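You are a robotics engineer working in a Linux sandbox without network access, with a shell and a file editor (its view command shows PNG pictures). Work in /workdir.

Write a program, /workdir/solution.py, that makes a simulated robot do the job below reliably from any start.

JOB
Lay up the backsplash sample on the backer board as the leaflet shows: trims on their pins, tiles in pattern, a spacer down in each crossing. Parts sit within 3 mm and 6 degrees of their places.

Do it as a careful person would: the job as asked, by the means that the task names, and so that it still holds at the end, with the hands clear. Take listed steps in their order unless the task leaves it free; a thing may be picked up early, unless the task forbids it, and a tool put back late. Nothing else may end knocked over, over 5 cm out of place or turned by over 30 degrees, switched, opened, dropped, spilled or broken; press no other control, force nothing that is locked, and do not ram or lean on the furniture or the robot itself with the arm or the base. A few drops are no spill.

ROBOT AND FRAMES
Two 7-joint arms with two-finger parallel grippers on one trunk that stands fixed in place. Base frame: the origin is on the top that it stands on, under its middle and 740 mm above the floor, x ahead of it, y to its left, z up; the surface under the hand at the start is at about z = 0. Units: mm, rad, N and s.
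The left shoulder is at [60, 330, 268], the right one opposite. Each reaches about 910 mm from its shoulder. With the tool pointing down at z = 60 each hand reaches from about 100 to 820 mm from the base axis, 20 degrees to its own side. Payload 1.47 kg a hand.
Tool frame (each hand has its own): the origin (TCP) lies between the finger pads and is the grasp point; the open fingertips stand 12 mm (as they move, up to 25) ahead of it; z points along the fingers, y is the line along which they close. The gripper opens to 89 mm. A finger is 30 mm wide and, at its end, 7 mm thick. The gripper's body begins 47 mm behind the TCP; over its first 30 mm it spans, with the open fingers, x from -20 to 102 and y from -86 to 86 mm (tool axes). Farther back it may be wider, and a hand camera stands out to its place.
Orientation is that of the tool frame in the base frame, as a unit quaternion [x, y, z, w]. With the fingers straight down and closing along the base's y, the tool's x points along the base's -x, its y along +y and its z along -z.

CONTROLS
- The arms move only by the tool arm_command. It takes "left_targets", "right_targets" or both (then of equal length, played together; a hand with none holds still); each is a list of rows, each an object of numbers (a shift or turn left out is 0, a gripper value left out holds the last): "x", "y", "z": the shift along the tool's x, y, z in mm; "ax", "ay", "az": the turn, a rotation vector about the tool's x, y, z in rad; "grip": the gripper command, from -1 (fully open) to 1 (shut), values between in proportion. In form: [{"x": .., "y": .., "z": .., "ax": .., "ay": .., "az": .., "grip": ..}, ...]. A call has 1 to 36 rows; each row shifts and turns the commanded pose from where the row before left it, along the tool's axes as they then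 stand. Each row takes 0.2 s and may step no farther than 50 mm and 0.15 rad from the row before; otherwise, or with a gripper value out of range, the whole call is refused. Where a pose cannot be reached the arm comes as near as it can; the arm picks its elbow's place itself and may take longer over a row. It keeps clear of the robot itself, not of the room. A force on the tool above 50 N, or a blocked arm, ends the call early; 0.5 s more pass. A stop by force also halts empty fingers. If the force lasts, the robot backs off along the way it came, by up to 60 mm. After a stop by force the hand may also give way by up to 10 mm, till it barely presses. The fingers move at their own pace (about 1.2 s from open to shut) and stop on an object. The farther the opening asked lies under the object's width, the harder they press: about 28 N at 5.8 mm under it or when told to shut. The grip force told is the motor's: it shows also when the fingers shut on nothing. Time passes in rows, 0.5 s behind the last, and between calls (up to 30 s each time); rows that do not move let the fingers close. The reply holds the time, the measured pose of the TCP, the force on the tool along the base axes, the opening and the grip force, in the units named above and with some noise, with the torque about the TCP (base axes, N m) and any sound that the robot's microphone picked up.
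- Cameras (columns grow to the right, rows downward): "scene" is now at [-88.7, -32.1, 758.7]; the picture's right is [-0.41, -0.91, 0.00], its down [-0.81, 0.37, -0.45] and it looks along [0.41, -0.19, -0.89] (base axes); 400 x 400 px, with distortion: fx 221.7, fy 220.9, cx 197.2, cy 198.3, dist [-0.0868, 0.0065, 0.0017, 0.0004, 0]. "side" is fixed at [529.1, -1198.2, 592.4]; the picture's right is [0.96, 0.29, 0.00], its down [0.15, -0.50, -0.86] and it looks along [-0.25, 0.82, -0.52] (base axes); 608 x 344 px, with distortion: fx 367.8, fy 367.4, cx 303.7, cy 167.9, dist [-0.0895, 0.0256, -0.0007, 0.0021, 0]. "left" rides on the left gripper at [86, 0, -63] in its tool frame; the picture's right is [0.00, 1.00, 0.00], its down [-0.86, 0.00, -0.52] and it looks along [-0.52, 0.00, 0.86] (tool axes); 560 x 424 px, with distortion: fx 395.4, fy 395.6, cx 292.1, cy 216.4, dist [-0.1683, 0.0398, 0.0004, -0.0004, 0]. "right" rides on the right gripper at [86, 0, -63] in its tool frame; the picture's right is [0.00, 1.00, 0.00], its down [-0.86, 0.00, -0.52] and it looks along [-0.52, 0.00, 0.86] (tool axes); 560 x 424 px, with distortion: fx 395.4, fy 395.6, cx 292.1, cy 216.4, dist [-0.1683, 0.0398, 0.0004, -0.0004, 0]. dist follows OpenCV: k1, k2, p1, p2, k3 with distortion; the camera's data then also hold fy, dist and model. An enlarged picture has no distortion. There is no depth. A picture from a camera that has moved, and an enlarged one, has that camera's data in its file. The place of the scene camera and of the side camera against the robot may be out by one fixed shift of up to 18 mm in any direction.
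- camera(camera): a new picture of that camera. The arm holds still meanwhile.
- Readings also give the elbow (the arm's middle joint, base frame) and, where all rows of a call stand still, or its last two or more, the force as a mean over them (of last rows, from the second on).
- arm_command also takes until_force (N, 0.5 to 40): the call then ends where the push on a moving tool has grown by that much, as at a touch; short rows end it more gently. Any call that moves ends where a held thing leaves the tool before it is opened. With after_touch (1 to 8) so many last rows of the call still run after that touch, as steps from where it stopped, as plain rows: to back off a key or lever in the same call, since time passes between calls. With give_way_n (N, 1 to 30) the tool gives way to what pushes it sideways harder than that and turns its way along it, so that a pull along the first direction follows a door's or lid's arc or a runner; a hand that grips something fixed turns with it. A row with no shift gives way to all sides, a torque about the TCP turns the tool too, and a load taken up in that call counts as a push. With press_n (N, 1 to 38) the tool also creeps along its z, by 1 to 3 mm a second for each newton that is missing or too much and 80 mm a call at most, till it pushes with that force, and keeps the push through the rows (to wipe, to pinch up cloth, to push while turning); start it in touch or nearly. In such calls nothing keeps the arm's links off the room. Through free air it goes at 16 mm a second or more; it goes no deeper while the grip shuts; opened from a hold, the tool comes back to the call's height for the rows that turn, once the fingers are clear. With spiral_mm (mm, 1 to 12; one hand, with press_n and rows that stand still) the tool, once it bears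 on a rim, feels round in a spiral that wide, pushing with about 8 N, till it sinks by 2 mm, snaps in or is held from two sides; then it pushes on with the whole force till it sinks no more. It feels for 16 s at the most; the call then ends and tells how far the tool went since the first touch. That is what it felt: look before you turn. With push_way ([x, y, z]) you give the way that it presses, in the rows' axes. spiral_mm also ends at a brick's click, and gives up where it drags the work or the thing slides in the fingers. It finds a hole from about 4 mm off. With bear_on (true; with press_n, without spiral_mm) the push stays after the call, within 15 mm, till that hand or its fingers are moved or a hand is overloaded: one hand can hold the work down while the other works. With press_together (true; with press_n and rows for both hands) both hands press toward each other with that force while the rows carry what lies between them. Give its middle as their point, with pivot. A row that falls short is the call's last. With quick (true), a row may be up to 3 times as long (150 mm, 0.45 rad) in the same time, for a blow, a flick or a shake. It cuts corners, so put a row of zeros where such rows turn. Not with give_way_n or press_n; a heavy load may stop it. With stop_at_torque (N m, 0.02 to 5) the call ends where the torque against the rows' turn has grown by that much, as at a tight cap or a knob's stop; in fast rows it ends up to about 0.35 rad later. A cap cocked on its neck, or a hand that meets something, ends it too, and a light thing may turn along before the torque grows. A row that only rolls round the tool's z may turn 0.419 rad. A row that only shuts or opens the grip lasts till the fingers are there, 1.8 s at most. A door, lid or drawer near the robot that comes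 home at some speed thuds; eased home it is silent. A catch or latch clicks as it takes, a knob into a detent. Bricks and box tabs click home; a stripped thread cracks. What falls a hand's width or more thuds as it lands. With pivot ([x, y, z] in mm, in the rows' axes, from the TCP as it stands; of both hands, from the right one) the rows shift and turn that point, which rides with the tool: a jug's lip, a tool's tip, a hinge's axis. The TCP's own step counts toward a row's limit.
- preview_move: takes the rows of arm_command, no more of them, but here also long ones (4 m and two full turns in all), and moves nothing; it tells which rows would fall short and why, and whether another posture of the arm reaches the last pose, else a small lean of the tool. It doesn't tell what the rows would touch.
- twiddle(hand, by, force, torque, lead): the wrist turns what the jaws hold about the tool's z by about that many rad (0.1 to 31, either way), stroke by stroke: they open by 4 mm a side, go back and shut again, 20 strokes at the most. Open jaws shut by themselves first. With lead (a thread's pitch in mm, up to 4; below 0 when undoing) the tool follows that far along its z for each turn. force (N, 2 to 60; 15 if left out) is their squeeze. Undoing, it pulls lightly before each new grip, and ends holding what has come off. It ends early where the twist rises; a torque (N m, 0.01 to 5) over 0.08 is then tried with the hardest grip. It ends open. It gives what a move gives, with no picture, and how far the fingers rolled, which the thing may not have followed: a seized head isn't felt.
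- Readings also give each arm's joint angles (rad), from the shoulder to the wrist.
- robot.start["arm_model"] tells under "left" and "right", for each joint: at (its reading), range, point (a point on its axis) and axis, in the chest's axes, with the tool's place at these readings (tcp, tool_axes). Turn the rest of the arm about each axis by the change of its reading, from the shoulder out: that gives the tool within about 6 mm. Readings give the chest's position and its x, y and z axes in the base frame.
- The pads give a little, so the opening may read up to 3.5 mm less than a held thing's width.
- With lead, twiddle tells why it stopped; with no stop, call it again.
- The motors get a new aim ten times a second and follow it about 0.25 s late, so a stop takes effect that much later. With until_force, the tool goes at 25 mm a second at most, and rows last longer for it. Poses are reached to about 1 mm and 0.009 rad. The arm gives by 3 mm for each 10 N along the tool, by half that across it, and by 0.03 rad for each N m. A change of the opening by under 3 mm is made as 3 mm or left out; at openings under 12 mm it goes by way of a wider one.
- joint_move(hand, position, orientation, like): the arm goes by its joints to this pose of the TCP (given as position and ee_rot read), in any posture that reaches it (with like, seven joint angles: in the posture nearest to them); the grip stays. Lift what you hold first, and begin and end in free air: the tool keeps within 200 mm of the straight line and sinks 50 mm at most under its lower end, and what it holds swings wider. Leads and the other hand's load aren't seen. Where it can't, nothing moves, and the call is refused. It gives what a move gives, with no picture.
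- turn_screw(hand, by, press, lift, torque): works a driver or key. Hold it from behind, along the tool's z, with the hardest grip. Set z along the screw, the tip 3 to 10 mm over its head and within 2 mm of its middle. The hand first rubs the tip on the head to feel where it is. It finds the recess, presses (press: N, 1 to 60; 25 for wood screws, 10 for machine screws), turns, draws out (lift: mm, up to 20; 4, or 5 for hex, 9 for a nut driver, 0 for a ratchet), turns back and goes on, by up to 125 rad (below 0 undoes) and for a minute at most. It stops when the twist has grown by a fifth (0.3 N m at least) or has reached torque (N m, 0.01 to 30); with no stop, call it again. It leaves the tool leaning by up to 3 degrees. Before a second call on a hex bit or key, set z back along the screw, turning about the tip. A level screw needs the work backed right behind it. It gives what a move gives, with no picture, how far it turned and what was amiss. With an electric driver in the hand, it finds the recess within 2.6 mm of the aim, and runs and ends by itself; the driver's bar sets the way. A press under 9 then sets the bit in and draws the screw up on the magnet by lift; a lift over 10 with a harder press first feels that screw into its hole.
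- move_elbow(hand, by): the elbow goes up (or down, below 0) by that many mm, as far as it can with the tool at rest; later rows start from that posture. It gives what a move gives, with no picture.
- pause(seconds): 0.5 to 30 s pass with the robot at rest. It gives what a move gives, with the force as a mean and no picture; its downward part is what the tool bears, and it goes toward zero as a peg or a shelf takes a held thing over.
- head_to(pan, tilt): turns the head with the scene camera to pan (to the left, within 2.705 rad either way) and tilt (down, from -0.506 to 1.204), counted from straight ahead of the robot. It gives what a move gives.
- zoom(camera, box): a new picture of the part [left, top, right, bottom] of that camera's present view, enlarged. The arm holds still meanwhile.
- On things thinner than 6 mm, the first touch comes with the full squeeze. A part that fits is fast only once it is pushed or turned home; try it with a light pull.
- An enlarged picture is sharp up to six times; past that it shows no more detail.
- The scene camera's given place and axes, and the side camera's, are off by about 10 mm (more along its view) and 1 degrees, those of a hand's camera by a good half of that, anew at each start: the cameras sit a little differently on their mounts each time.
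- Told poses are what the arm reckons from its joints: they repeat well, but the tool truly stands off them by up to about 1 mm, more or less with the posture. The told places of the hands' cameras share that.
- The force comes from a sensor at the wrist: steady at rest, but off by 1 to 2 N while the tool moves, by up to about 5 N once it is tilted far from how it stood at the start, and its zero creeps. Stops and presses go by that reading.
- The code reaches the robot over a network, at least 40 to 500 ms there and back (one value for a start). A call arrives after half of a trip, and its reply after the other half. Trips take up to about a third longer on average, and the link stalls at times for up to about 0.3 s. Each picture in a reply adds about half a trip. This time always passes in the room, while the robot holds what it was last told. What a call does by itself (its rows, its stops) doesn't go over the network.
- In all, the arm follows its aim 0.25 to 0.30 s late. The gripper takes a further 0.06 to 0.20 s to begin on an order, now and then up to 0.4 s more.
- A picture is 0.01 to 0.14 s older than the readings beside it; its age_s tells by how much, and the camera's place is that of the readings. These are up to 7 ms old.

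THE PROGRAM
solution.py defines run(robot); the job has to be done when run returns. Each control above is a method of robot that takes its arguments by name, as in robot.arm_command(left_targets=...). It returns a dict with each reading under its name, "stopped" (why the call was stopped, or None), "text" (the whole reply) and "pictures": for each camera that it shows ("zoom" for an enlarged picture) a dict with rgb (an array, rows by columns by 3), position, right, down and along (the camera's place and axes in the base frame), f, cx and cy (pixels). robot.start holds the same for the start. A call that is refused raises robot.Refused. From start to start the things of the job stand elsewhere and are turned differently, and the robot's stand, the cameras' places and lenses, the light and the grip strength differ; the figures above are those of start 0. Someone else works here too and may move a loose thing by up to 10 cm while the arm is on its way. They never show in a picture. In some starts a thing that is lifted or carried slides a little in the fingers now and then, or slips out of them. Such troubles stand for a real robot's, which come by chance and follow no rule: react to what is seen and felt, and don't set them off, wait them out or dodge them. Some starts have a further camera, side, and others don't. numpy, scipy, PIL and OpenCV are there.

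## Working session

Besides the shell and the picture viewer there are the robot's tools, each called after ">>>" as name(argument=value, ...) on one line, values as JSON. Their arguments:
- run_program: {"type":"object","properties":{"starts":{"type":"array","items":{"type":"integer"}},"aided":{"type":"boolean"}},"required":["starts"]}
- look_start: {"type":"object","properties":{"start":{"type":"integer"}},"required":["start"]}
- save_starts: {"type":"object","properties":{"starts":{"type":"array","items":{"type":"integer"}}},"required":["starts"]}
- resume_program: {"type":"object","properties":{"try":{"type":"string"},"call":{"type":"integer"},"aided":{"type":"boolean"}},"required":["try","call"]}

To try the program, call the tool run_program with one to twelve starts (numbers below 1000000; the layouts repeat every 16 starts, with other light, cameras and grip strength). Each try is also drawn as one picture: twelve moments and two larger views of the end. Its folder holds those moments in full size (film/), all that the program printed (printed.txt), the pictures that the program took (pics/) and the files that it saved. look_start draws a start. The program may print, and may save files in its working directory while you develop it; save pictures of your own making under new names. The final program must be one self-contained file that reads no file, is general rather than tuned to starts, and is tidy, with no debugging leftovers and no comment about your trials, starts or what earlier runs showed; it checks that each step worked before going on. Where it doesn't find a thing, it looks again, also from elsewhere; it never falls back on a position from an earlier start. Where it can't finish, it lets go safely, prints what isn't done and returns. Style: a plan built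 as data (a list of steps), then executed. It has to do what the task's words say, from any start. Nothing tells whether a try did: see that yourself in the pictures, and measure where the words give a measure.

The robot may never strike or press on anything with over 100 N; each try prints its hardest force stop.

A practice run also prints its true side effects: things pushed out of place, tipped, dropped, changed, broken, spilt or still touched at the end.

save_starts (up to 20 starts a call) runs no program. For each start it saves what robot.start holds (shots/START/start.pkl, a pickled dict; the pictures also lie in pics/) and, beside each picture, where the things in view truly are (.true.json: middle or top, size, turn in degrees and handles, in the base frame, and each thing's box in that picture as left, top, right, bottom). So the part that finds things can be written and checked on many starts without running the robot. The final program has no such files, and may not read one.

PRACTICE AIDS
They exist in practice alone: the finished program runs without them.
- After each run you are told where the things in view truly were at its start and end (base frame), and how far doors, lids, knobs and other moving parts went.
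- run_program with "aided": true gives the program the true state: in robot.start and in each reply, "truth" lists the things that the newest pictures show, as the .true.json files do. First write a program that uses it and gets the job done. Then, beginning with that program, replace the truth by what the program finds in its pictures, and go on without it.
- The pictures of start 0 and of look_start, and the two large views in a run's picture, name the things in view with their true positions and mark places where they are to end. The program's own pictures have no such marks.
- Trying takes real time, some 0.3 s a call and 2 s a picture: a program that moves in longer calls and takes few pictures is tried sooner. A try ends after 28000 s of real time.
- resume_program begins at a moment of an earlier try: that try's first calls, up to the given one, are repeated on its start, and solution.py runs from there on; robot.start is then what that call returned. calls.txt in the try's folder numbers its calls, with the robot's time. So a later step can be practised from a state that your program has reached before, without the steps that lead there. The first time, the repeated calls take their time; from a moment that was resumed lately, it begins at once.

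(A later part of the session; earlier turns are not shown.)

```bash
cd /workdir && ls && wc -l src/* && cat src/p8_job.py
```

```text
dev
main.py
pics
runs
shots
solution.py
src
start0
   240 src/p1_geometry.py
   175 src/p2_things.py
   224 src/p3_vision.py
   263 src/p4_arm.py
   262 src/p5_mover.py
   432 src/p6_bench.py
   280 src/p7_handler.py
   279 src/p8_job.py
  2155 total
# -------------------------------------------------------------------------------------- the job

ATTEMPTS = 10
ON_BOARD = spread(3, 3, 0.02, 0.01, 0.01, 3)
ALLOWED = 2.4               # the misfit at which a part no longer counts as laid
# Try by try: the misfit that a tile may keep, and how much farther the finger goes because it gives.
SLIDES = ((1.0, 0.4), (1.1, 0.9), (1.2, 0.9), (1.3, 1.4), (1.6, 1.8), (2.0, 2.2), (np.inf, 0))
# Openings, turns of the hand and costs: a tile is pushed by the back of a finger, or by the sides of both.
PUSHES = ((14, (0, PI), 0), (0, (0, PI), 1), *((opening, (-PI / 2, PI / 2), 3) for opening in (72, 52, 32)))
PECKS = ((0, 0), (0, 0), (1, 0), (-1, 0), (0, 1), (0, -1), (1, 1), (-1, -1), (1, -1), (-1, 1))


class Job(Handler):
    """Lays the parts on the board and checks them there."""

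    def target(self, step):
        """Where the step's part is to be set down, in the board's frame."""
        if step.kind is not SPACER:
            return pose(y=step.lead) @ step.place
        corners = np.vstack([apply(at, lattice(*((-half, half) for half in laid.kind.body.half[:2]), (0,)))
                             for laid, at in self.laid.items() if laid.lead])
        nearest = np.sort(corners[np.argsort(norm(corners - step.place[:3, 3]))[:4]], axis=0)
        return pose(*nearest[1:3].mean(axis=0))         # the middle of what the four tiles leave open

    def line_up(self, place):
        """The tool pose that puts the held part at the place, from pictures that show part and board."""
        arm, kind = self.held.arm, self.held.part.kind
        for _ in range(3):
            picture = arm.picture()
            at = self.in_hand(picture)
            board = self.register(picture, [kind.body.at(at)])
            seen = inverse(board) @ at
            seen = level(seen) if tilt(seen) < 0.035 else seen
            board = level(board)
            goal = board @ place @ pose(yaw=self.held.turn) @ inverse(seen) @ inverse(board) @ picture.tool
            if tilt(goal) > 0.36 or apart(goal, picture.tool) > 40:
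                raise Setback(f"the {kind.name} has slid too far in the fingers")
            if alike(raised(goal, HOVER_HEIGHT), picture.tool, 3, 2):
                break
            arm.go(raised(goal, HOVER_HEIGHT))
        return goal

    def seat(self, step, place):
        """Lower the held part till it is down, starting afresh whenever it lands on something."""
        arm = self.held.arm
        inward = -2.5 * np.sign(step.x) * (step.lead > 0)        # keeps a tile off the trim beside it
        for x, y in PECKS:
            goal = self.line_up(place)
            start = pose(*self.board[:2, :2] @ (x + inward, y), HOVER_HEIGHT - 3) @ goal
            arm.go_exactly(start)
            short = arm.feel_down(HOVER_HEIGHT, 4 if step.lead else 7)
            self.check_hold()
            if short < 7:
                break
            arm.go(raised(arm.aim, 5), raised(goal, HOVER_HEIGHT))
        else:
            raise Setback(f"the {step.kind.name} does not go down")
        if step.lead:
            arm.go_exactly(at_height(goal, arm.tool[2, 3] + 0.5))

    def fit_on_board(self, picture, kind, at, board, but=None):
        """Fit a part near a pose in the board's frame, minding what stands in front of it."""
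        solids = [step.kind.body.at(board @ laid) for step, laid in self.laid.items() if step is not but]
        solids += [part.solid for part in self.loose if apart(part.at, board @ at) > 10]
        solids = [solid.grown(1.5) for solid in (BATTEN.at(board), *solids)] + self.screens()
        fits = []
        for x, y in ((0, 0), (6, 0), (-6, 0), (0, 6), (0, -6)):
            fits.append(picture.fit(kind.model, board @ pose(x, y) @ at_height(at, BOARD_TOP), ON_BOARD, 4, solids))
            if fits[0].support > 0.85:
                break
        return max(fits, key=lambda fit: fit.merit - 4 * (fit is not fits[0]))

    def gauge(self, picture, part, pinning=0):
        """Measure a part that lies on the board.  Gives its pose in the board's frame, and that frame."""
        board = self.register(picture)
        fit = self.fit_on_board(picture, part.kind, inverse(self.board) @ part.at, board)
        if fit.support < 0.55 or fit.pinning < pinning:
            raise Setback(f"the {part.kind.name} does not lie where it was put")
        at = at_height(level(inverse(board) @ fit.at), BOARD_TOP)
        part.at = self.board @ at
        return at, level(board)

    def close_view(self, step):
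        """A picture from straight over a part's inner end, where its height does not distort the measure."""
        routes, half = [], step.kind.body.half[0] * (step.lead > 0)
        for end in (-np.sign(step.x),) if step.x else (-1, 1):
            for yaw, back, cost in ((PI * (end < 0), 68, 0), (PI / 2, 45, 2), (-PI / 2, 45, 2)):
                tool = self.board @ pose(step.x + half * end, step.y, 78, yaw) @ pose(-back) @ FINGERS_DOWN
                routes.append(Route([tool], self.active.opening, cost + self.variety * self.chance.random()))
        route = self.enter(routes)
        if route is None:
            raise Setback(f"there is no view of the {step.name}")
        return route.arm.picture()

    def push_home(self, step, part, at, board):
        """Square a tile and close its joint by pushing it from behind.  Tells whether there was room for that."""
        def tool(y, lift, opening, turn):
            y += step.kind.width / 2 + (FINGER_WIDTH / 2 if turn % PI else opening / 2 + FINGER_THICKNESS)
            z = BOARD_TOP + 3 + lift + fingertip(opening)
            return at_height(board @ pose(at[0, 3], y, 0, turn), z) @ FINGERS_DOWN

        way = ((at[1, 3] + 5, 20), (at[1, 3] + 5, 0), (step.y + 3, 0))
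        route = self.enter([Route([tool(y, lift, opening, turn) for y, lift in way], opening, cost, part=part)
                            for opening, turns, cost in PUSHES for turn in turns])
        if route is None:
            return False
        arm = route.arm
        if arm.feel_down(20, 5) > 2:
            raise Setback("a finger met something on its way down")
        arm.follow([route.stops[2]], step=3, until_force=6)
        left = 2
        for _ in range(5):
            part.at = self.board @ pose(at[0, 3], step.y + left, BOARD_TOP)
            left = self.gauge(arm.picture(), part)[0][1, 3] - step.y
            if left < 0.5:
                break
            arm.follow([pose(*self.board[:2, 1] * -0.9 * left) @ arm.aim], step=2, until_force=6)
            left *= 0.2
        part.at = self.board @ pose(at[0, 3], step.y + left, BOARD_TOP)
        back = pose(*self.board[:2, 1] * 3) @ arm.aim
        arm.go(back, raised(back, 35))
        return True

    def true_up(self, step, part):
        """Slide a tile under a fingertip till it measures right.  Gives its last measure."""
        is_outermost = not any(other.x == step.x and other.y > step.y for other in self.laid)
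        for tolerance, overshoot in SLIDES:
            at, board = self.gauge(self.close_view(step), part, pinning=5)
            if self.misfit(step, at) < tolerance:
                return at
            if at[1, 3] - step.y > 4 and self.push_home(step, part, at, board):
                continue
            askew = abs(wrap(heading(at))) > 0.02
            lead = 7.5 * (askew and is_outermost and overshoot < 1.5)       # drawn out, it can be squared again
            points = lattice((-36, 36) if askew and not lead else (0,), (0,), (0,))
            errors = apply(step.place, points + (0, lead, 0)) - apply(at, points)
            worst = norm(errors).argmax()
            shift = self.board[:2, :2] @ (errors + overshoot * unit(errors))[worst, :2]
            route = self.enter(self.drag_routes(part, shift, self.touches(part, points[worst, :1], DRAG_LEANS)))
            if route is None:
                return at
            self.drag(route)

    @staticmethod
    def misfit(step, at):
        """How far a part is off its place: the larger of its shift in mm and its turn in degrees."""
        turn = np.degrees(wrap(heading(at) - step.yaw, step.kind.symmetry))
        if step.kind is SPACER:         # the tiles hold it more closely than it can be measured
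            return max(apart(at, step.place) / 1.6, abs(turn) / 2.5)
        return max(apart(at, step.place), abs(turn))

    def is_set_down(self, step, part):
        """Whether the part lies flat on the board at the step's place, or square and straight in front of it."""
        at = inverse(self.board) @ part.at
        lead = np.clip(at[1, 3] - step.y, 0, 2 * step.lead)
        return (part.kind is step.kind and abs(at[2, 3] - BOARD_TOP) < 2 and tilt(at) < 0.02
                and self.misfit(step, pose(y=-lead) @ at) < (7 if step.lead else 3.5))

    def finish(self, step, part, picture):
        """Measure a part that is set down and bring a tile home; then it counts as laid."""
        part.at = turned_like(part.at, self.board @ step.place, step.kind.symmetry)
        at, board = self.gauge(picture, part)
        if step.lead and self.is_set_down(step, part) and not self.is_locked(step):
            if at[1, 3] - step.y > 5:
                self.push_home(step, part, at, board)
            at = self.true_up(step, part)
        if self.misfit(step, at) > ALLOWED:
            raise Setback(f"the {step.name} is off its place")
        self.loose.remove(part)
        self.laid[step] = at

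    def lay(self, step):
        for part in self.loose:
            if self.variety < 3 and self.is_set_down(step, part):
                self.finish(step, part, self.close_view(step))
                return
        place = self.target(step)
        self.fetch(step.kind, self.board @ place)
        self.seat(step, place)
        part = Part(step.kind, self.board @ place)
        self.let_go(part)
        self.finish(step, part, self.active.picture())

    def is_locked(self, step):
        """Whether a spacer holds the step's tile, and hides its end."""
        return step.lead and any(other.kind is SPACER and abs(other.x - step.x) < 60 and abs(other.y - step.y) < 35
                                 for other in self.laid)

    def doubtful_steps(self):
        """The steps whose parts lie poorly, or look shifted in a picture of the board and right in none."""
        self.viewpoints, doubted, cleared = [], set(), set()
        for picture in self.sweep(apply(self.board, [at[:3, 3] for at in self.laid.values()]), 170, most=4):
            board = self.register(picture)
            self.note(picture)
            for step, at in self.laid.items():
                fit = self.fit_on_board(picture, step.kind, at, board, but=step)
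                shifted = self.misfit(step, inverse(board) @ fit.at) > max(2.2, self.misfit(step, at) + 0.7)
                if fit.support < 0.4 or shifted and not self.is_locked(step):
                    doubted.update([step] * (fit.match.in_view > 30))
                elif fit.hits > 20 and (fit.pinning > 3 or self.is_locked(step)):
                    cleared.add(step)
        poor = {step for step, at in self.laid.items()
                if step.lead and self.misfit(step, at) > 1.4 and not self.is_locked(step)}
        return [step for step in PLAN if step in (doubted - cleared) | poor]

    def look_over(self):
        """Check what is laid and not covered.  A tile that has shifted is slid back."""
        try:
            steps = self.doubtful_steps()
        except Setback:
            self.refind_board()
            steps = self.doubtful_steps()
        for step in steps:
            part = Part(step.kind, self.board @ self.laid[step])
            over_it = apply(part.at, step.kind.footprint(0, step.kind.height + 3))
            if all(other.solid.distance(over_it).min() > 4 for other in self.loose):
                del self.laid[step]
                self.loose.append(part)
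                self.finish(step, part, self.close_view(step))

    def empty_hand(self):
        """Let go of whatever is held, at a safe place, and lift the hand."""
        if self.still_holds():
            self.put_back()
        self.held = None
        if self.active is not None:
            self.withdraw(self.active)

    def recover(self, step):
        """After a setback: free the hand, check the board and find the part for the step again."""
        near = self.active.tool[:3, 3]
        self.empty_hand()
        self.search([step.kind], near)
        if self.laid:
            self.look_over()

    def work(self):
        """Do the first open step of the plan till none is left, trying each again after setbacks."""
        setbacks, troubled = dict.fromkeys(PLAN, 0), False
        while self.open_steps():
            step = self.open_steps()[0]
            self.variety, self.dead_ends = setbacks[step] // 2 * 2.0, []
            try:
                if not self.is_surveyed:
                    self.survey()
                elif troubled:
                    self.recover(step)
                else:
                    self.lay(step)
                    if setbacks[step]:          # what fell may have moved or hidden other parts
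                        self.search(KINDS)
                    if step.then_check:
                        self.look_over()
                    self.snags = []
                troubled = False
            except Setback:
                setbacks[step] += 1
                if setbacks[step] == ATTEMPTS:
                    raise
                troubled = True

    def stand_clear(self):
        try:
            self.empty_hand()
        except Setback as setback:
            print(f"While letting go: {setback}.")
        if self.active is not None:
            self.park(self.active)


def run(robot):
    job = Job(robot)
    try:
        job.work()
    except Exception as trouble:        # whatever it is, the hand has to be freed
        print(f"Stopped: {trouble}.")
    job.stand_clear()
    missing = [step.name for step in job.open_steps()]
    print("Not done: " + "; ".join(missing) if missing else "The sample is laid up.")
```

```bash
cd /workdir && cat src/p7_handler.py
```

```text
# ------------------------------------------------------------------------------- handling parts

HOVER_HEIGHT = 15.0         # a held part is lined up this far over its place
SLID = spread(5, 0.4, 2, 0.5, 0.005, 0.5)               # how a part may have shifted between the pads
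SPACER_SLID = spread(3, 0.4, 0.02, 0.005, 0.005, 4)
TIPPED = spread(0, 0, 2, 0.5, 5, 0)
DRAG_LEANS = (0, -0.35, 0.35, 0.6, 0.75)


class Handler(Bench):
    """Picks parts up, carries them, sets them down and slides them."""

    def __init__(self, robot):
        super().__init__(robot)
        self.held = None            # the route on which a part is in the fingers
        self.snags = []             # grasps on the way to which a finger met something unseen
        self.variety = 0.0          # grows with each setback, so that other routes get their turn
        self.chance = np.random.default_rng(0)

    def carry_routes(self, part, place=None, plain=False):
        """Ways to pick a part up and, if a place is given, to set it down there."""
        kind, flat, routes = part.kind, level(part.at), []
        grips = [(kind.shifts[0], kind.leans[0], 12)] if plain else itertools.product(kind.shifts, kind.leans, (12, 6))
        turns = [0] if place is None else np.arange(0, 2 * PI, kind.symmetry)
        tip_height = kind.tip_height + 2.5 * (tilt(part.at) > 0.02)
        for (shift, lean, room), side, turn in itertools.product(grips, range(kind.sides), turns):
            hold = (pose(yaw=2 * PI * side / kind.sides) @ pose(shift, 0, tip_height + 11 * abs(lean))
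                    @ FINGERS_DOWN @ pitched(lean) @ pose(z=-fingertip(kind.width)))
            if any(alike(part.at @ hold, snag, 12, 25) for snag in self.snags):
                continue
            stops = [at_height(flat @ hold, LOOK_HEIGHT + flat[2, 3]), part.at @ hold,
                     at_height(flat, CARRY_HEIGHT) @ hold]
            cost = abs(shift) / 10 + 40 * abs(lean) + (12 - room) / 3 + self.variety * self.chance.random()
            if place is not None:
                above = at_height(place @ pose(yaw=turn), CARRY_HEIGHT)
                end = place @ pose(yaw=turn) @ kind.righting
                stops += [above @ hold, raised(end, HOVER_HEIGHT) @ hold, end @ hold]
                cost += apart(flat, end) / 300 + abs(wrap(heading(above) - heading(flat))) / 3
                if not kind.is_spacer and (end @ hold)[:2, 0] @ (end - self.board)[:2, 3] > 50:
                    cost += 2.5         # from outside, the camera would see the trim in front of the tile's end
            routes.append(Route(stops, kind.width + room, cost, part=part, hold=hold, turn=turn))
        return routes

    def approach(self, parts, routes_for):
        """Bring a hand over one of the parts and look at it closely.  Gives the route on, or None."""
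        route = self.enter([route for part in parts for route in routes_for(part)])
        if route is None:
            return None
        for _ in range(4):
            arm, part, viewpoint = route.arm, route.part, route.arm.aim
            self.note(arm.picture(), part)
            route = self.enter(routes_for(part))
            if route is None:
                raise Setback(f"a {part.kind.name} lies otherwise than it seemed")
            if route.arm is arm and alike(arm.aim, viewpoint, 35, 50):
                return route
        raise Setback("no steady way to a part was found")

    def pick_up(self, route):
        arm, part, planned, drop = route.arm, route.part, route.part.at, 28
        arm.go(raised(route.stops[GRASP], drop))
        self.note(arm.picture(), part)
        if abs((part.at - planned)[2, 3]) < 7:          # from so near, its lean shows less well than before
            part.at = at_height(level(part.at), planned[2, 3]) @ inverse(level(planned)) @ planned
        grasp = part.at @ route.hold
        if not alike(grasp, route.stops[GRASP], 5, 20 if part.kind.is_spacer else 5):
            raise Setback(f"the {part.kind.name} has moved")
        if not alike(raised(grasp, drop), arm.aim, 1, 1):
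            arm.go(raised(grasp, drop))
        if arm.feel_down(drop, 5) > 2.5:
            self.snags += [grasp, grasp @ pose(yaw=PI)]
            raise Setback("a finger met something on its way down")
        arm.set_opening(part.kind.width - 7)
        if abs(arm.opening - part.kind.width + 0.5) > 3:
            arm.set_opening(route.opening)
            raise Setback(f"the fingers did not close on the {part.kind.name}")
        route.hold = inverse(part.at) @ at_height(grasp, arm.tool[2, 3])
        self.loose.remove(part)
        self.held = route

    def still_holds(self):
        return self.held is not None and self.held.arm.opening > self.held.part.kind.width - 4.5

    def check_hold(self):
        if not self.still_holds():
            raise Setback(f"the {self.held.part.kind.name} slipped out")

    def carry(self):
        route = self.held
        route.arm.go(*route.legs[LIFT], *route.legs[CARRY], step=20)
        route.arm.go(*route.legs[HOVER], until_force=10)
        self.check_hold()

    def in_hand(self, picture):
        """Where the held part is.  It counts as tipped between the pads only where that clearly shows."""
        route, kind = self.held, self.held.part.kind
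        alike_behind = [solid.grown(2).as_backdrop() for solid in self.spacer_solids() if kind is SPACER]

        def worth(fit):
            return fit.support * (fit.pinning > 6) - apart(fit.at, picture.tool @ inverse(route.hold)) / 300

        def best_fit(slides, pitches, spreads):
            tools = [picture.tool @ pose(z=15) @ pitched(pitch) @ pose(z=-15) for pitch in pitches]
            guesses = [tool @ inverse(route.hold) @ pose(*slide * route.hold[:2, 0])
                       for slide in slides for tool in tools]
            return max((picture.fit(kind.model, guess, spreads, 4, alike_behind, guess @ pose(yaw=heading(route.hold)))
                        for guess in guesses), key=worth)

        slid = SPACER_SLID if kind is SPACER else SLID
        fit = best_fit((0, -6, 6), (0,), slid)
        if worth(fit) < 0.75:
            tipped = best_fit(range(-32, 33, 8), (0, -0.12, 0.12, -0.25, 0.25), np.maximum(slid, TIPPED))
            fit = tipped if worth(tipped) > worth(fit) + 0.2 else fit
        if worth(fit) < 0.5:
            raise Setback(f"the {kind.name} is not seen between the fingers")
        route.hold = inverse(fit.at) @ picture.tool
        return fit.at

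    def let_go(self, part):
        """Open the fingers and draw them off what they held, which is now that loose part."""
        arm = self.held.arm
        arm.set_opening(self.held.part.kind.width + RELEASE)
        self.held = None
        self.loose.append(part)
        arm.go(arm.aim @ pose(z=-24))

    def put_down(self, part, tool):
        """Lower the held part onto whatever is under it, which is expected with the tool at that pose."""
        arm = self.held.arm
        arm.feel_down((arm.aim - tool)[2, 3] + 4, 3, slowly=9)
        self.let_go(part)

    def put_back(self):
        """Return the held part along its way to where it lay."""
        route, arm = self.held, self.held.arm
        way = [route.stops[LIFT], *route.legs[CARRY]]
        reached = np.argmin([apart(arm.aim, each) + 50 * norm(untwist(inverse(arm.aim) @ each)[3:]) for each in way])
        arm.follow([at_height(arm.aim, way[0][2, 3]), *way[reached::-1]], step=20)
        at = self.resting(route.part.kind, arm.tool @ inverse(route.hold), self.low_things())
        self.put_down(Part(route.part.kind, at), at @ route.hold)

    # Parts that cannot be taken straight to their place.

    def free_spots(self, part, near):
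        """Poses where the part has room, the nearest first: on the bare table or, to right a trim, on the board."""
        places, solids = self.cells[self.off_worktop(self.cells) < -35], self.low_things(part) + self.screens()
        if part.kind is FALLEN[TRIM]:
            places = np.vstack([places, apply(self.board, lattice((-60, 0, 60), (0, 30), (BOARD_TOP,)))])
        around = part.kind.footprint(22, 1)
        for place in places[np.argsort(norm(places - near))]:
            for turn in np.arange(0, part.kind.symmetry, PI / 4):
                spot = pose(*place, heading(self.board) + turn)
                has_ground = place[2] > 0 or self.is_table[part.kind.body.at(spot).distance(self.cells) < 32].all()
                if has_ground and all(solid.distance(apply(spot, around)).min() > 0 for solid in solids):
                    yield spot

    def move_aside(self, parts, onward=None):
        """Take one of the parts to a free spot, from which it can go on to a place if one is given."""
        for part in parts:
            if not self.possible(self.carry_routes(part)):
                continue
            near = (part.at + (part.at if onward is None else onward))[:3, 3] / 2
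            for spot in itertools.islice(self.free_spots(part, near), 120):
                if onward is not None and not self.possible(self.carry_routes(Part(part.kind, spot), onward, True)):
                    continue
                route = self.approach([part], lambda each, spot=spot: self.carry_routes(each, spot))
                if route is not None:
                    self.pick_up(route)
                    self.carry()
                    self.put_down(Part(part.kind.upright, spot), route.stops[SEAT])
                    return True
        return False

    def touches(self, part, alongs, leans):
        """Poses, in a part's frame and with their costs, in which shut fingers can press on it."""
        touches = []
        for along, lean, k in itertools.product(alongs, leans, range(24)):
            tip = pose(*apply(part.at, (along, 0, part.kind.height + 3)), heading(part.at) + k * PI / 12)
            tool = tip @ FINGERS_DOWN @ pitched(lean) @ pose(10 * np.sign(lean), 0, -fingertip(0))
            touches.append((inverse(part.at) @ tool, 8 * abs(lean) + abs(along) / 8 + (k % 6 > 0) / 2))
        return touches

    def drag_routes(self, part, shift, touches):
        """Ways to slide a part under the fingertips."""
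        changes = (pose(z=60 if norm(shift) > 14 else 30), pose(), pose(*shift))
        return [Route([change @ part.at @ touch for change in changes], 0,
                      cost + self.variety * self.chance.random(), part=part) for touch, cost in touches]

    @staticmethod
    def drag(route):
        """Slide the route's part from its second stop to its third."""
        arm, (above, start, end) = route.arm, route.stops
        shift = end @ inverse(start)
        arm.go(raised(start, 4))
        arm.feel_down(12, 3)
        arm.follow([arm.aim] * 3 + [shift @ arm.aim] * 2, step=np.clip(apart(start, end) / 3, 1.5, 5),
                   press_n=4, push_way=(-arm.aim[2, :3]).tolist())
        route.part.at = shift @ route.part.at
        arm.aim = arm.tool
        arm.follow([at_height(arm.aim, above[2, 3])])
        arm.aim = arm.tool

    def slid(self, part, shift):
        """The part as it would lie after sliding that far, or None if it would run into something."""
        at, count, reach = part.at, int(norm(shift) / 8) + 1, norm(shift) + part.kind.body.half[0] + 20
        low, tall = ([solid for solid in solids if solid.distance(at[:3, 3]) < reach]
                     for solids in (self.low_things(part), self.screens()))
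        rim = part.kind.footprint(-1 if norm(shift) < 40 else 4, 2)

        def overlaps(frame):
            points = apply(frame, rim)
            return np.array([(solid.top(points) - points[:, 2]).clip(0).sum() for solid in low + tall])

        for _ in range(count):
            moved = pose(*shift / count) @ at
            if (overlaps(moved) > overlaps(at) + 1).any():
                return None
            at = self.resting(part.kind, moved, low)
        return Part(part.kind, at)

    def useful_shifts(self, part, by):
        """Slides of about that length after which a part can be taken, then such as just bring it nearer."""
        def remoteness(at):
            return apart(at, self.board) + max(min(arm.polar(at)[0] for arm in self.arms), 600)

        shifts = [apply(pose(yaw=heading(part.at) + k * PI / 8), (length, 0, 0))[:2]
                  for length in (16, 30, 45, 70, 100, 150) for k in range(16)]
        nearer, farther = [], []
        for shift in sorted(shifts, key=lambda s: abs(norm(s) - by) + 0.6 * remoteness(pose(*s) @ part.at)):
            short_of_it = self.slid(part, shift) and self.slid(part, 0.75 * shift)
            if not short_of_it or tilt(short_of_it.at) > 0.02:
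                continue
            gain = remoteness(part.at) - remoteness(short_of_it.at)
            if not self.possible([replace(route, part=part) for route in self.carry_routes(short_of_it, plain=True)]):
                nearer += [shift] * bool(gain > 30)
            elif gain > 0 or self.on_board(part):
                yield shift
            else:
                farther.append(shift)
        yield from nearer + sorted(farther, key=norm)

    def drag_clear(self, parts, by):
        """Slide one of the parts to where it is easier to take."""
        for part in parts:
            end = max(part.kind.body.half[0] - 15, 0)
            touches = [touch for touch in self.touches(part, {0, -end, end}, DRAG_LEANS)
                       if self.possible(self.drag_routes(part, (0, 0), [touch]))]
            for shift in self.useful_shifts(part, by) if touches else ():
                route = self.approach([part], lambda each, shift=shift: self.drag_routes(each, shift, touches))
                if route is not None:
                    self.drag(route)
                    part.at = self.resting(part.kind, part.at, self.low_things(part))
                    self.note(route.arm.picture(), part)
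                    return True
        return False

    def crowding(self, parts):
        """The other loose parts that lie close to one of these."""
        return [other for other in self.loose if other not in parts
                and any(part.solid.distance(apply(other.at, other.kind.footprint(0, 5))).min() < 20 for part in parts)]

    def fetch(self, kind, place):
        """Pick up a part of the kind and bring it over the place, clearing the board of strays first."""
        for attempt in range(8):
            strays = [part for part in self.loose if self.on_board(part)]
            parts = (strays or [part for part in self.loose if part.kind is kind]
                     or [part for part in self.loose if part.kind.upright is kind])
            in_the_way = len(strays) > 1 or any(part.kind is not kind for part in parts)
            route = None if in_the_way else self.approach(parts, lambda part: self.carry_routes(part, place))
            if route is not None:
                self.pick_up(route)
                self.carry()
                return
            if not (self.move_aside(parts, None if in_the_way else place)
                    or self.drag_clear(parts, min(25 + 20 * attempt, 70)) or self.move_aside(self.crowding(parts))):
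                break
        self.loose = [part for part in self.loose if part not in parts]      # they have to be looked for afresh
        raise Setback(f"no {kind.name} can be brought to its place")
```

```bash
cd /workdir && cat src/p2_things.py
```

```text
# -------------------------------------------------------------------------- the things and the plan

@dataclass(eq=False)
class Kind:
    """A sort of part.  Its frame lies in the middle of its underside, x along its length."""
    name: str
    body: Solid
    model: Model
    tint: np.ndarray
    hue: tuple                  # ranges of log(red / green) and log(green / blue) against grey
    width: float                # between the finger pads
    tip_height: float           # of the fingertips over its underside, when it is held
    shifts: tuple               # how far from its middle, toward the camera, it may be gripped
    probes: np.ndarray = None
    symmetry: float = PI
    sides: int = 2              # the number of ways round that the hand can take it
    leans: tuple = (0,)         # of the hand that takes it, about the line between the pads
    fallen_from: "Kind" = None  # for a part on its side: the kind that it is when upright
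    righting: np.ndarray = field(default_factory=pose)      # let go in this pose, it comes to rest upright

    @property
    def upright(self):
        return self.fallen_from or self

    @property
    def is_spacer(self):
        return self.probes is None

    @property
    def height(self):
        return 2 * self.body.half[2]

    def has_shape_of(self, other):
        return self.upright.width == other.upright.width

    def footprint(self, margin, z=0.0):
        """Points all over its underside, widened by the margin."""
        return lattice(*(np.linspace(-half, half, int(half / 3) + 2) for half in self.body.half[:2] + margin), (z,))


def tile_kind(name, width, tint, hue):
    half, tint = width / 2, np.array(tint)
    body = block((52, half, 0), (52, half, 7.9), (50.9, half - 1.1, 9))
    glaze = block((51.9, half - 0.1, 5.3), (51.9, half - 0.1, 7.9), (50.8, half - 1.2, 9))
    return Kind(name, body, Model(outline(glaze, tint, 3)), tint, hue, width, tip_height=0.6,
                shifts=(0, 15, -15, 30), probes=rim_probes(52, half, 3, 5, 9))


def trim_kind(name, lie, hole_ends, **grip):
    """A brass bar with two holes, which show at the given heights of the upright bar."""
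    bar, tint = box(98, 8, 0, 12).at(lie), np.array([0, 3.0, -3.0])
    holes = [outline(drum((3.85, z - 0.05), (3.85, z + 0.05)).at(lie @ pose(x)), (-0.6, -0.6, 0), 1)
             for x in (-70, 70) for z in hole_ends]
    body = Solid(apply(lie, bar.hull.points))
    return Kind(name, body, Model(np.concatenate([outline(body, tint, 3), *holes]), [body]), tint,
                ((0.0, 0.45), (0.39, 2.0)), 2 * body.half[1], shifts=(5, 20, 35),
                probes=rim_probes(98, 8, 3, 13, 11), **grip)


def spacer_kind(name, body, lie, **grip):
    """A cross of blades under a flange and a knob.  The roll of a fallen one's blades is left open."""
    blade, tint = block((11, 0.75, 0), (11, 1.5, 2.3), (11, 1.5, 9)), np.array([1.4, -1.4, 0])
    head = [drum((11, 9), (11, 10.5)), drum((7, 10), (7, 26.6), (5.6, 28))]
    cross = [blade, blade.at(pose(yaw=PI / 2))]
    drawn, plain = (head, [drum((11, 0), (11, 9))]) if tilt(lie) else (cross + head, [])
    model = Model(np.concatenate([outline(lump.at(lie), tint, 1) for lump in drawn]),
                  [lump.at(lie).as_backdrop() for lump in drawn + plain])
    return Kind(name, body, model, tint, ((0.55, 3.0), (-0.4, 0.4)), 14, **grip)


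GREEN = tile_kind("green tile", 50, (-3.5, 3.5, 0), ((-0.7, -0.11), (0.03, 0.45)))
WHITE = tile_kind("white tile", 50, (0, 0, 2.2), ((-0.08, 0.07), (-0.1, 0.1)))
LINER = tile_kind("blue liner", 34, (-1.8, 0, 1.8), ((-1.5, -0.04), (-1.2, -0.14)))
TRIM = trim_kind("trim", pose(), [12], tip_height=1.2)
SPACER = spacer_kind("spacer", box(11, 11, 0, 28), pose(),
                     tip_height=11.6, shifts=(0,), symmetry=PI / 2, sides=8, leans=(0, 0.22, -0.22))
ON_ITS_EDGE = pose(0, 6, 8) @ rolled(PI / 2)
ON_ITS_RIMS = pose(-2.75, 0, 10.67) @ pitched(1.815) @ pose(z=-10.5)
FALLEN = {
    TRIM: trim_kind("fallen trim", ON_ITS_EDGE, [0, 12], tip_height=8.0, fallen_from=TRIM,
                    righting=pose(0, -8, 1.5) @ rolled(PI / 4) @ pose(0, 8) @ inverse(ON_ITS_EDGE)),
    SPACER: spacer_kind("fallen spacer", box(15.6, 11, 0, 24), ON_ITS_RIMS, tip_height=1.2, shifts=(12.5,),
                        symmetry=2 * PI, sides=1, leans=(-0.28,), fallen_from=SPACER,
                        righting=pose(9.5) @ pitched(0.35) @ pose(-9.5) @ inverse(ON_ITS_RIMS)),
}
KINDS = (GREEN, WHITE, LINER, TRIM, SPACER)

# The board's frame lies on the table under its middle, x along the batten and y away from it.
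BOARD_TOP = 12.0
SLAB = block((185, 115, 0), (185, 115, 11), (184, 114, BOARD_TOP))
BATTEN = block((160, 9, 11), (160, 9, 18), (159.2, 8.2, 19)).at(pose(y=-104))
PINS = [box(4, 4, 11, 22).at(pose(x, y)) for x in (-169.4, 169.4) for y in (-67, 73)]
NOT_WOOD = np.array([-2.8, 0, 2.8])
WOOD_HUE = ((0.07, 0.26), (0.14, 0.36))
INK = np.array([-4.0, -4.0, -4.0])
BOARD_SKETCH = np.concatenate(
    [[mark for mark in outline(SLAB, NOT_WOOD, 5) if mark[0, 1] > -110 or abs(mark[0, 0]) > 165],
     [mark for mark in outline(BATTEN, -NOT_WOOD, 6) if mark[0, 1] > -97 or abs(mark[0, 0]) > 159]]
    + [drawn_line((-157, y, BOARD_TOP), (157, y, BOARD_TOP), INK, 4) for y in (-43, 11, 49, 103)]
    + [drawn_line((x, -88, BOARD_TOP), (x, 104, BOARD_TOP), INK, 4) for x in (-54, 54)])
BOARD_PROBES = np.array(
    [pair for pair in rim_probes(185, 115, 6, 14, 20) if pair[1, 1] > -115]
    + [[(x, -88), (x, -104)] for x in range(-150, 151, 20)]
    + [[(s * 174, y), (s * 146, y)] for s in (-1, 1) for y in (-101, -104, -107, -110)])

# The leaflet is a card that leans back on a foot; its frame lies in the middle of its lower edge.
CARD = box(212, 150, -3, 0).at(twist([0, 75, 130, PI / 3, 0, 0]))
CARD_FOOT = box(213, 50, 0, 165).at(pose(y=150))
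CARD_MODEL = Model(np.array([mark for mark in outline(CARD, NOT_WOOD, 8) if mark[0, 2] < 90]))
LEAFLET_SHAPE = Solid(np.vstack([lattice((-222, 222), (-8, 205), (-1,)), lattice((-222, 222), (145, 160), (272,))]))
LEAFLET_PROBES = np.array(
    [[(x, 7), (x, -7)] for x in range(-200, 201, 20)]
    + [[(s * 202, y), (s * 222, y)] for s in (-1, 1) for y in (3, 6, 9, 12)])

JOINT = 4.0
FINGER_ROOM = 15.0


@dataclass(frozen=True)
class Step:
    """One part and its place on the board."""
    name: str
    kind: Kind
    x: float
    y: float
    yaw: float = 0.0
    lead: float = 0.0           # a tile is set down this far out, for the finger, and pushed home
    then_check: bool = False    # whether the whole board is looked over after this step

    @property
    def place(self):
        return pose(self.x, self.y, BOARD_TOP, self.yaw)


def row(number, y, ends, middle, lead=FINGER_ROOM - JOINT):
    places = (("left", -108.2, ends), ("right", 108.2, ends), ("middle", 0, middle))
    return [Step(f"{side} {kind.name} of row {number}", kind, x, y, lead=lead) for side, x, kind in places]


def checked(*steps):
    return [*steps[:-1], replace(steps[-1], then_check=True)]


PLAN = [
    Step("left trim", TRIM, -169.4, 3, PI / 2),
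    Step("right trim", TRIM, 169.4, 3, PI / 2),
    *checked(*row(1, -69.9, ends=WHITE, middle=GREEN, lead=FINGER_ROOM),
             *row(2, -15.7, ends=GREEN, middle=WHITE),
             *row(3, 30.5, ends=LINER, middle=LINER),
             *row(4, 76.7, ends=WHITE, middle=GREEN)),
    *checked(*(Step(f"{side} spacer over row {number}", SPACER, x, y)
               for number, y in ((1, -42.8), (2, 11.4), (3, 49.6)) for side, x in (("left", -54), ("right", 54)))),
]


@dataclass(eq=False)
class Part:
    kind: Kind
    at: np.ndarray
    seen_from: float = np.inf   # the camera's distance when it was measured

    @property
    def solid(self):
        return self.kind.body.at(self.at)

    def may_be(self, kind, at):
        """Whether something of that kind at that pose has to be this part."""
        overlaps = self.solid.distance(at[:3, 3]) < 3 and abs((at - self.at)[2, 3]) < 3
        return kind.has_shape_of(self.kind) and (overlaps or apart(at, self.at) < 20)


class Setback(Exception):
    """Something did not go as meant; the step may be tried again."""
```

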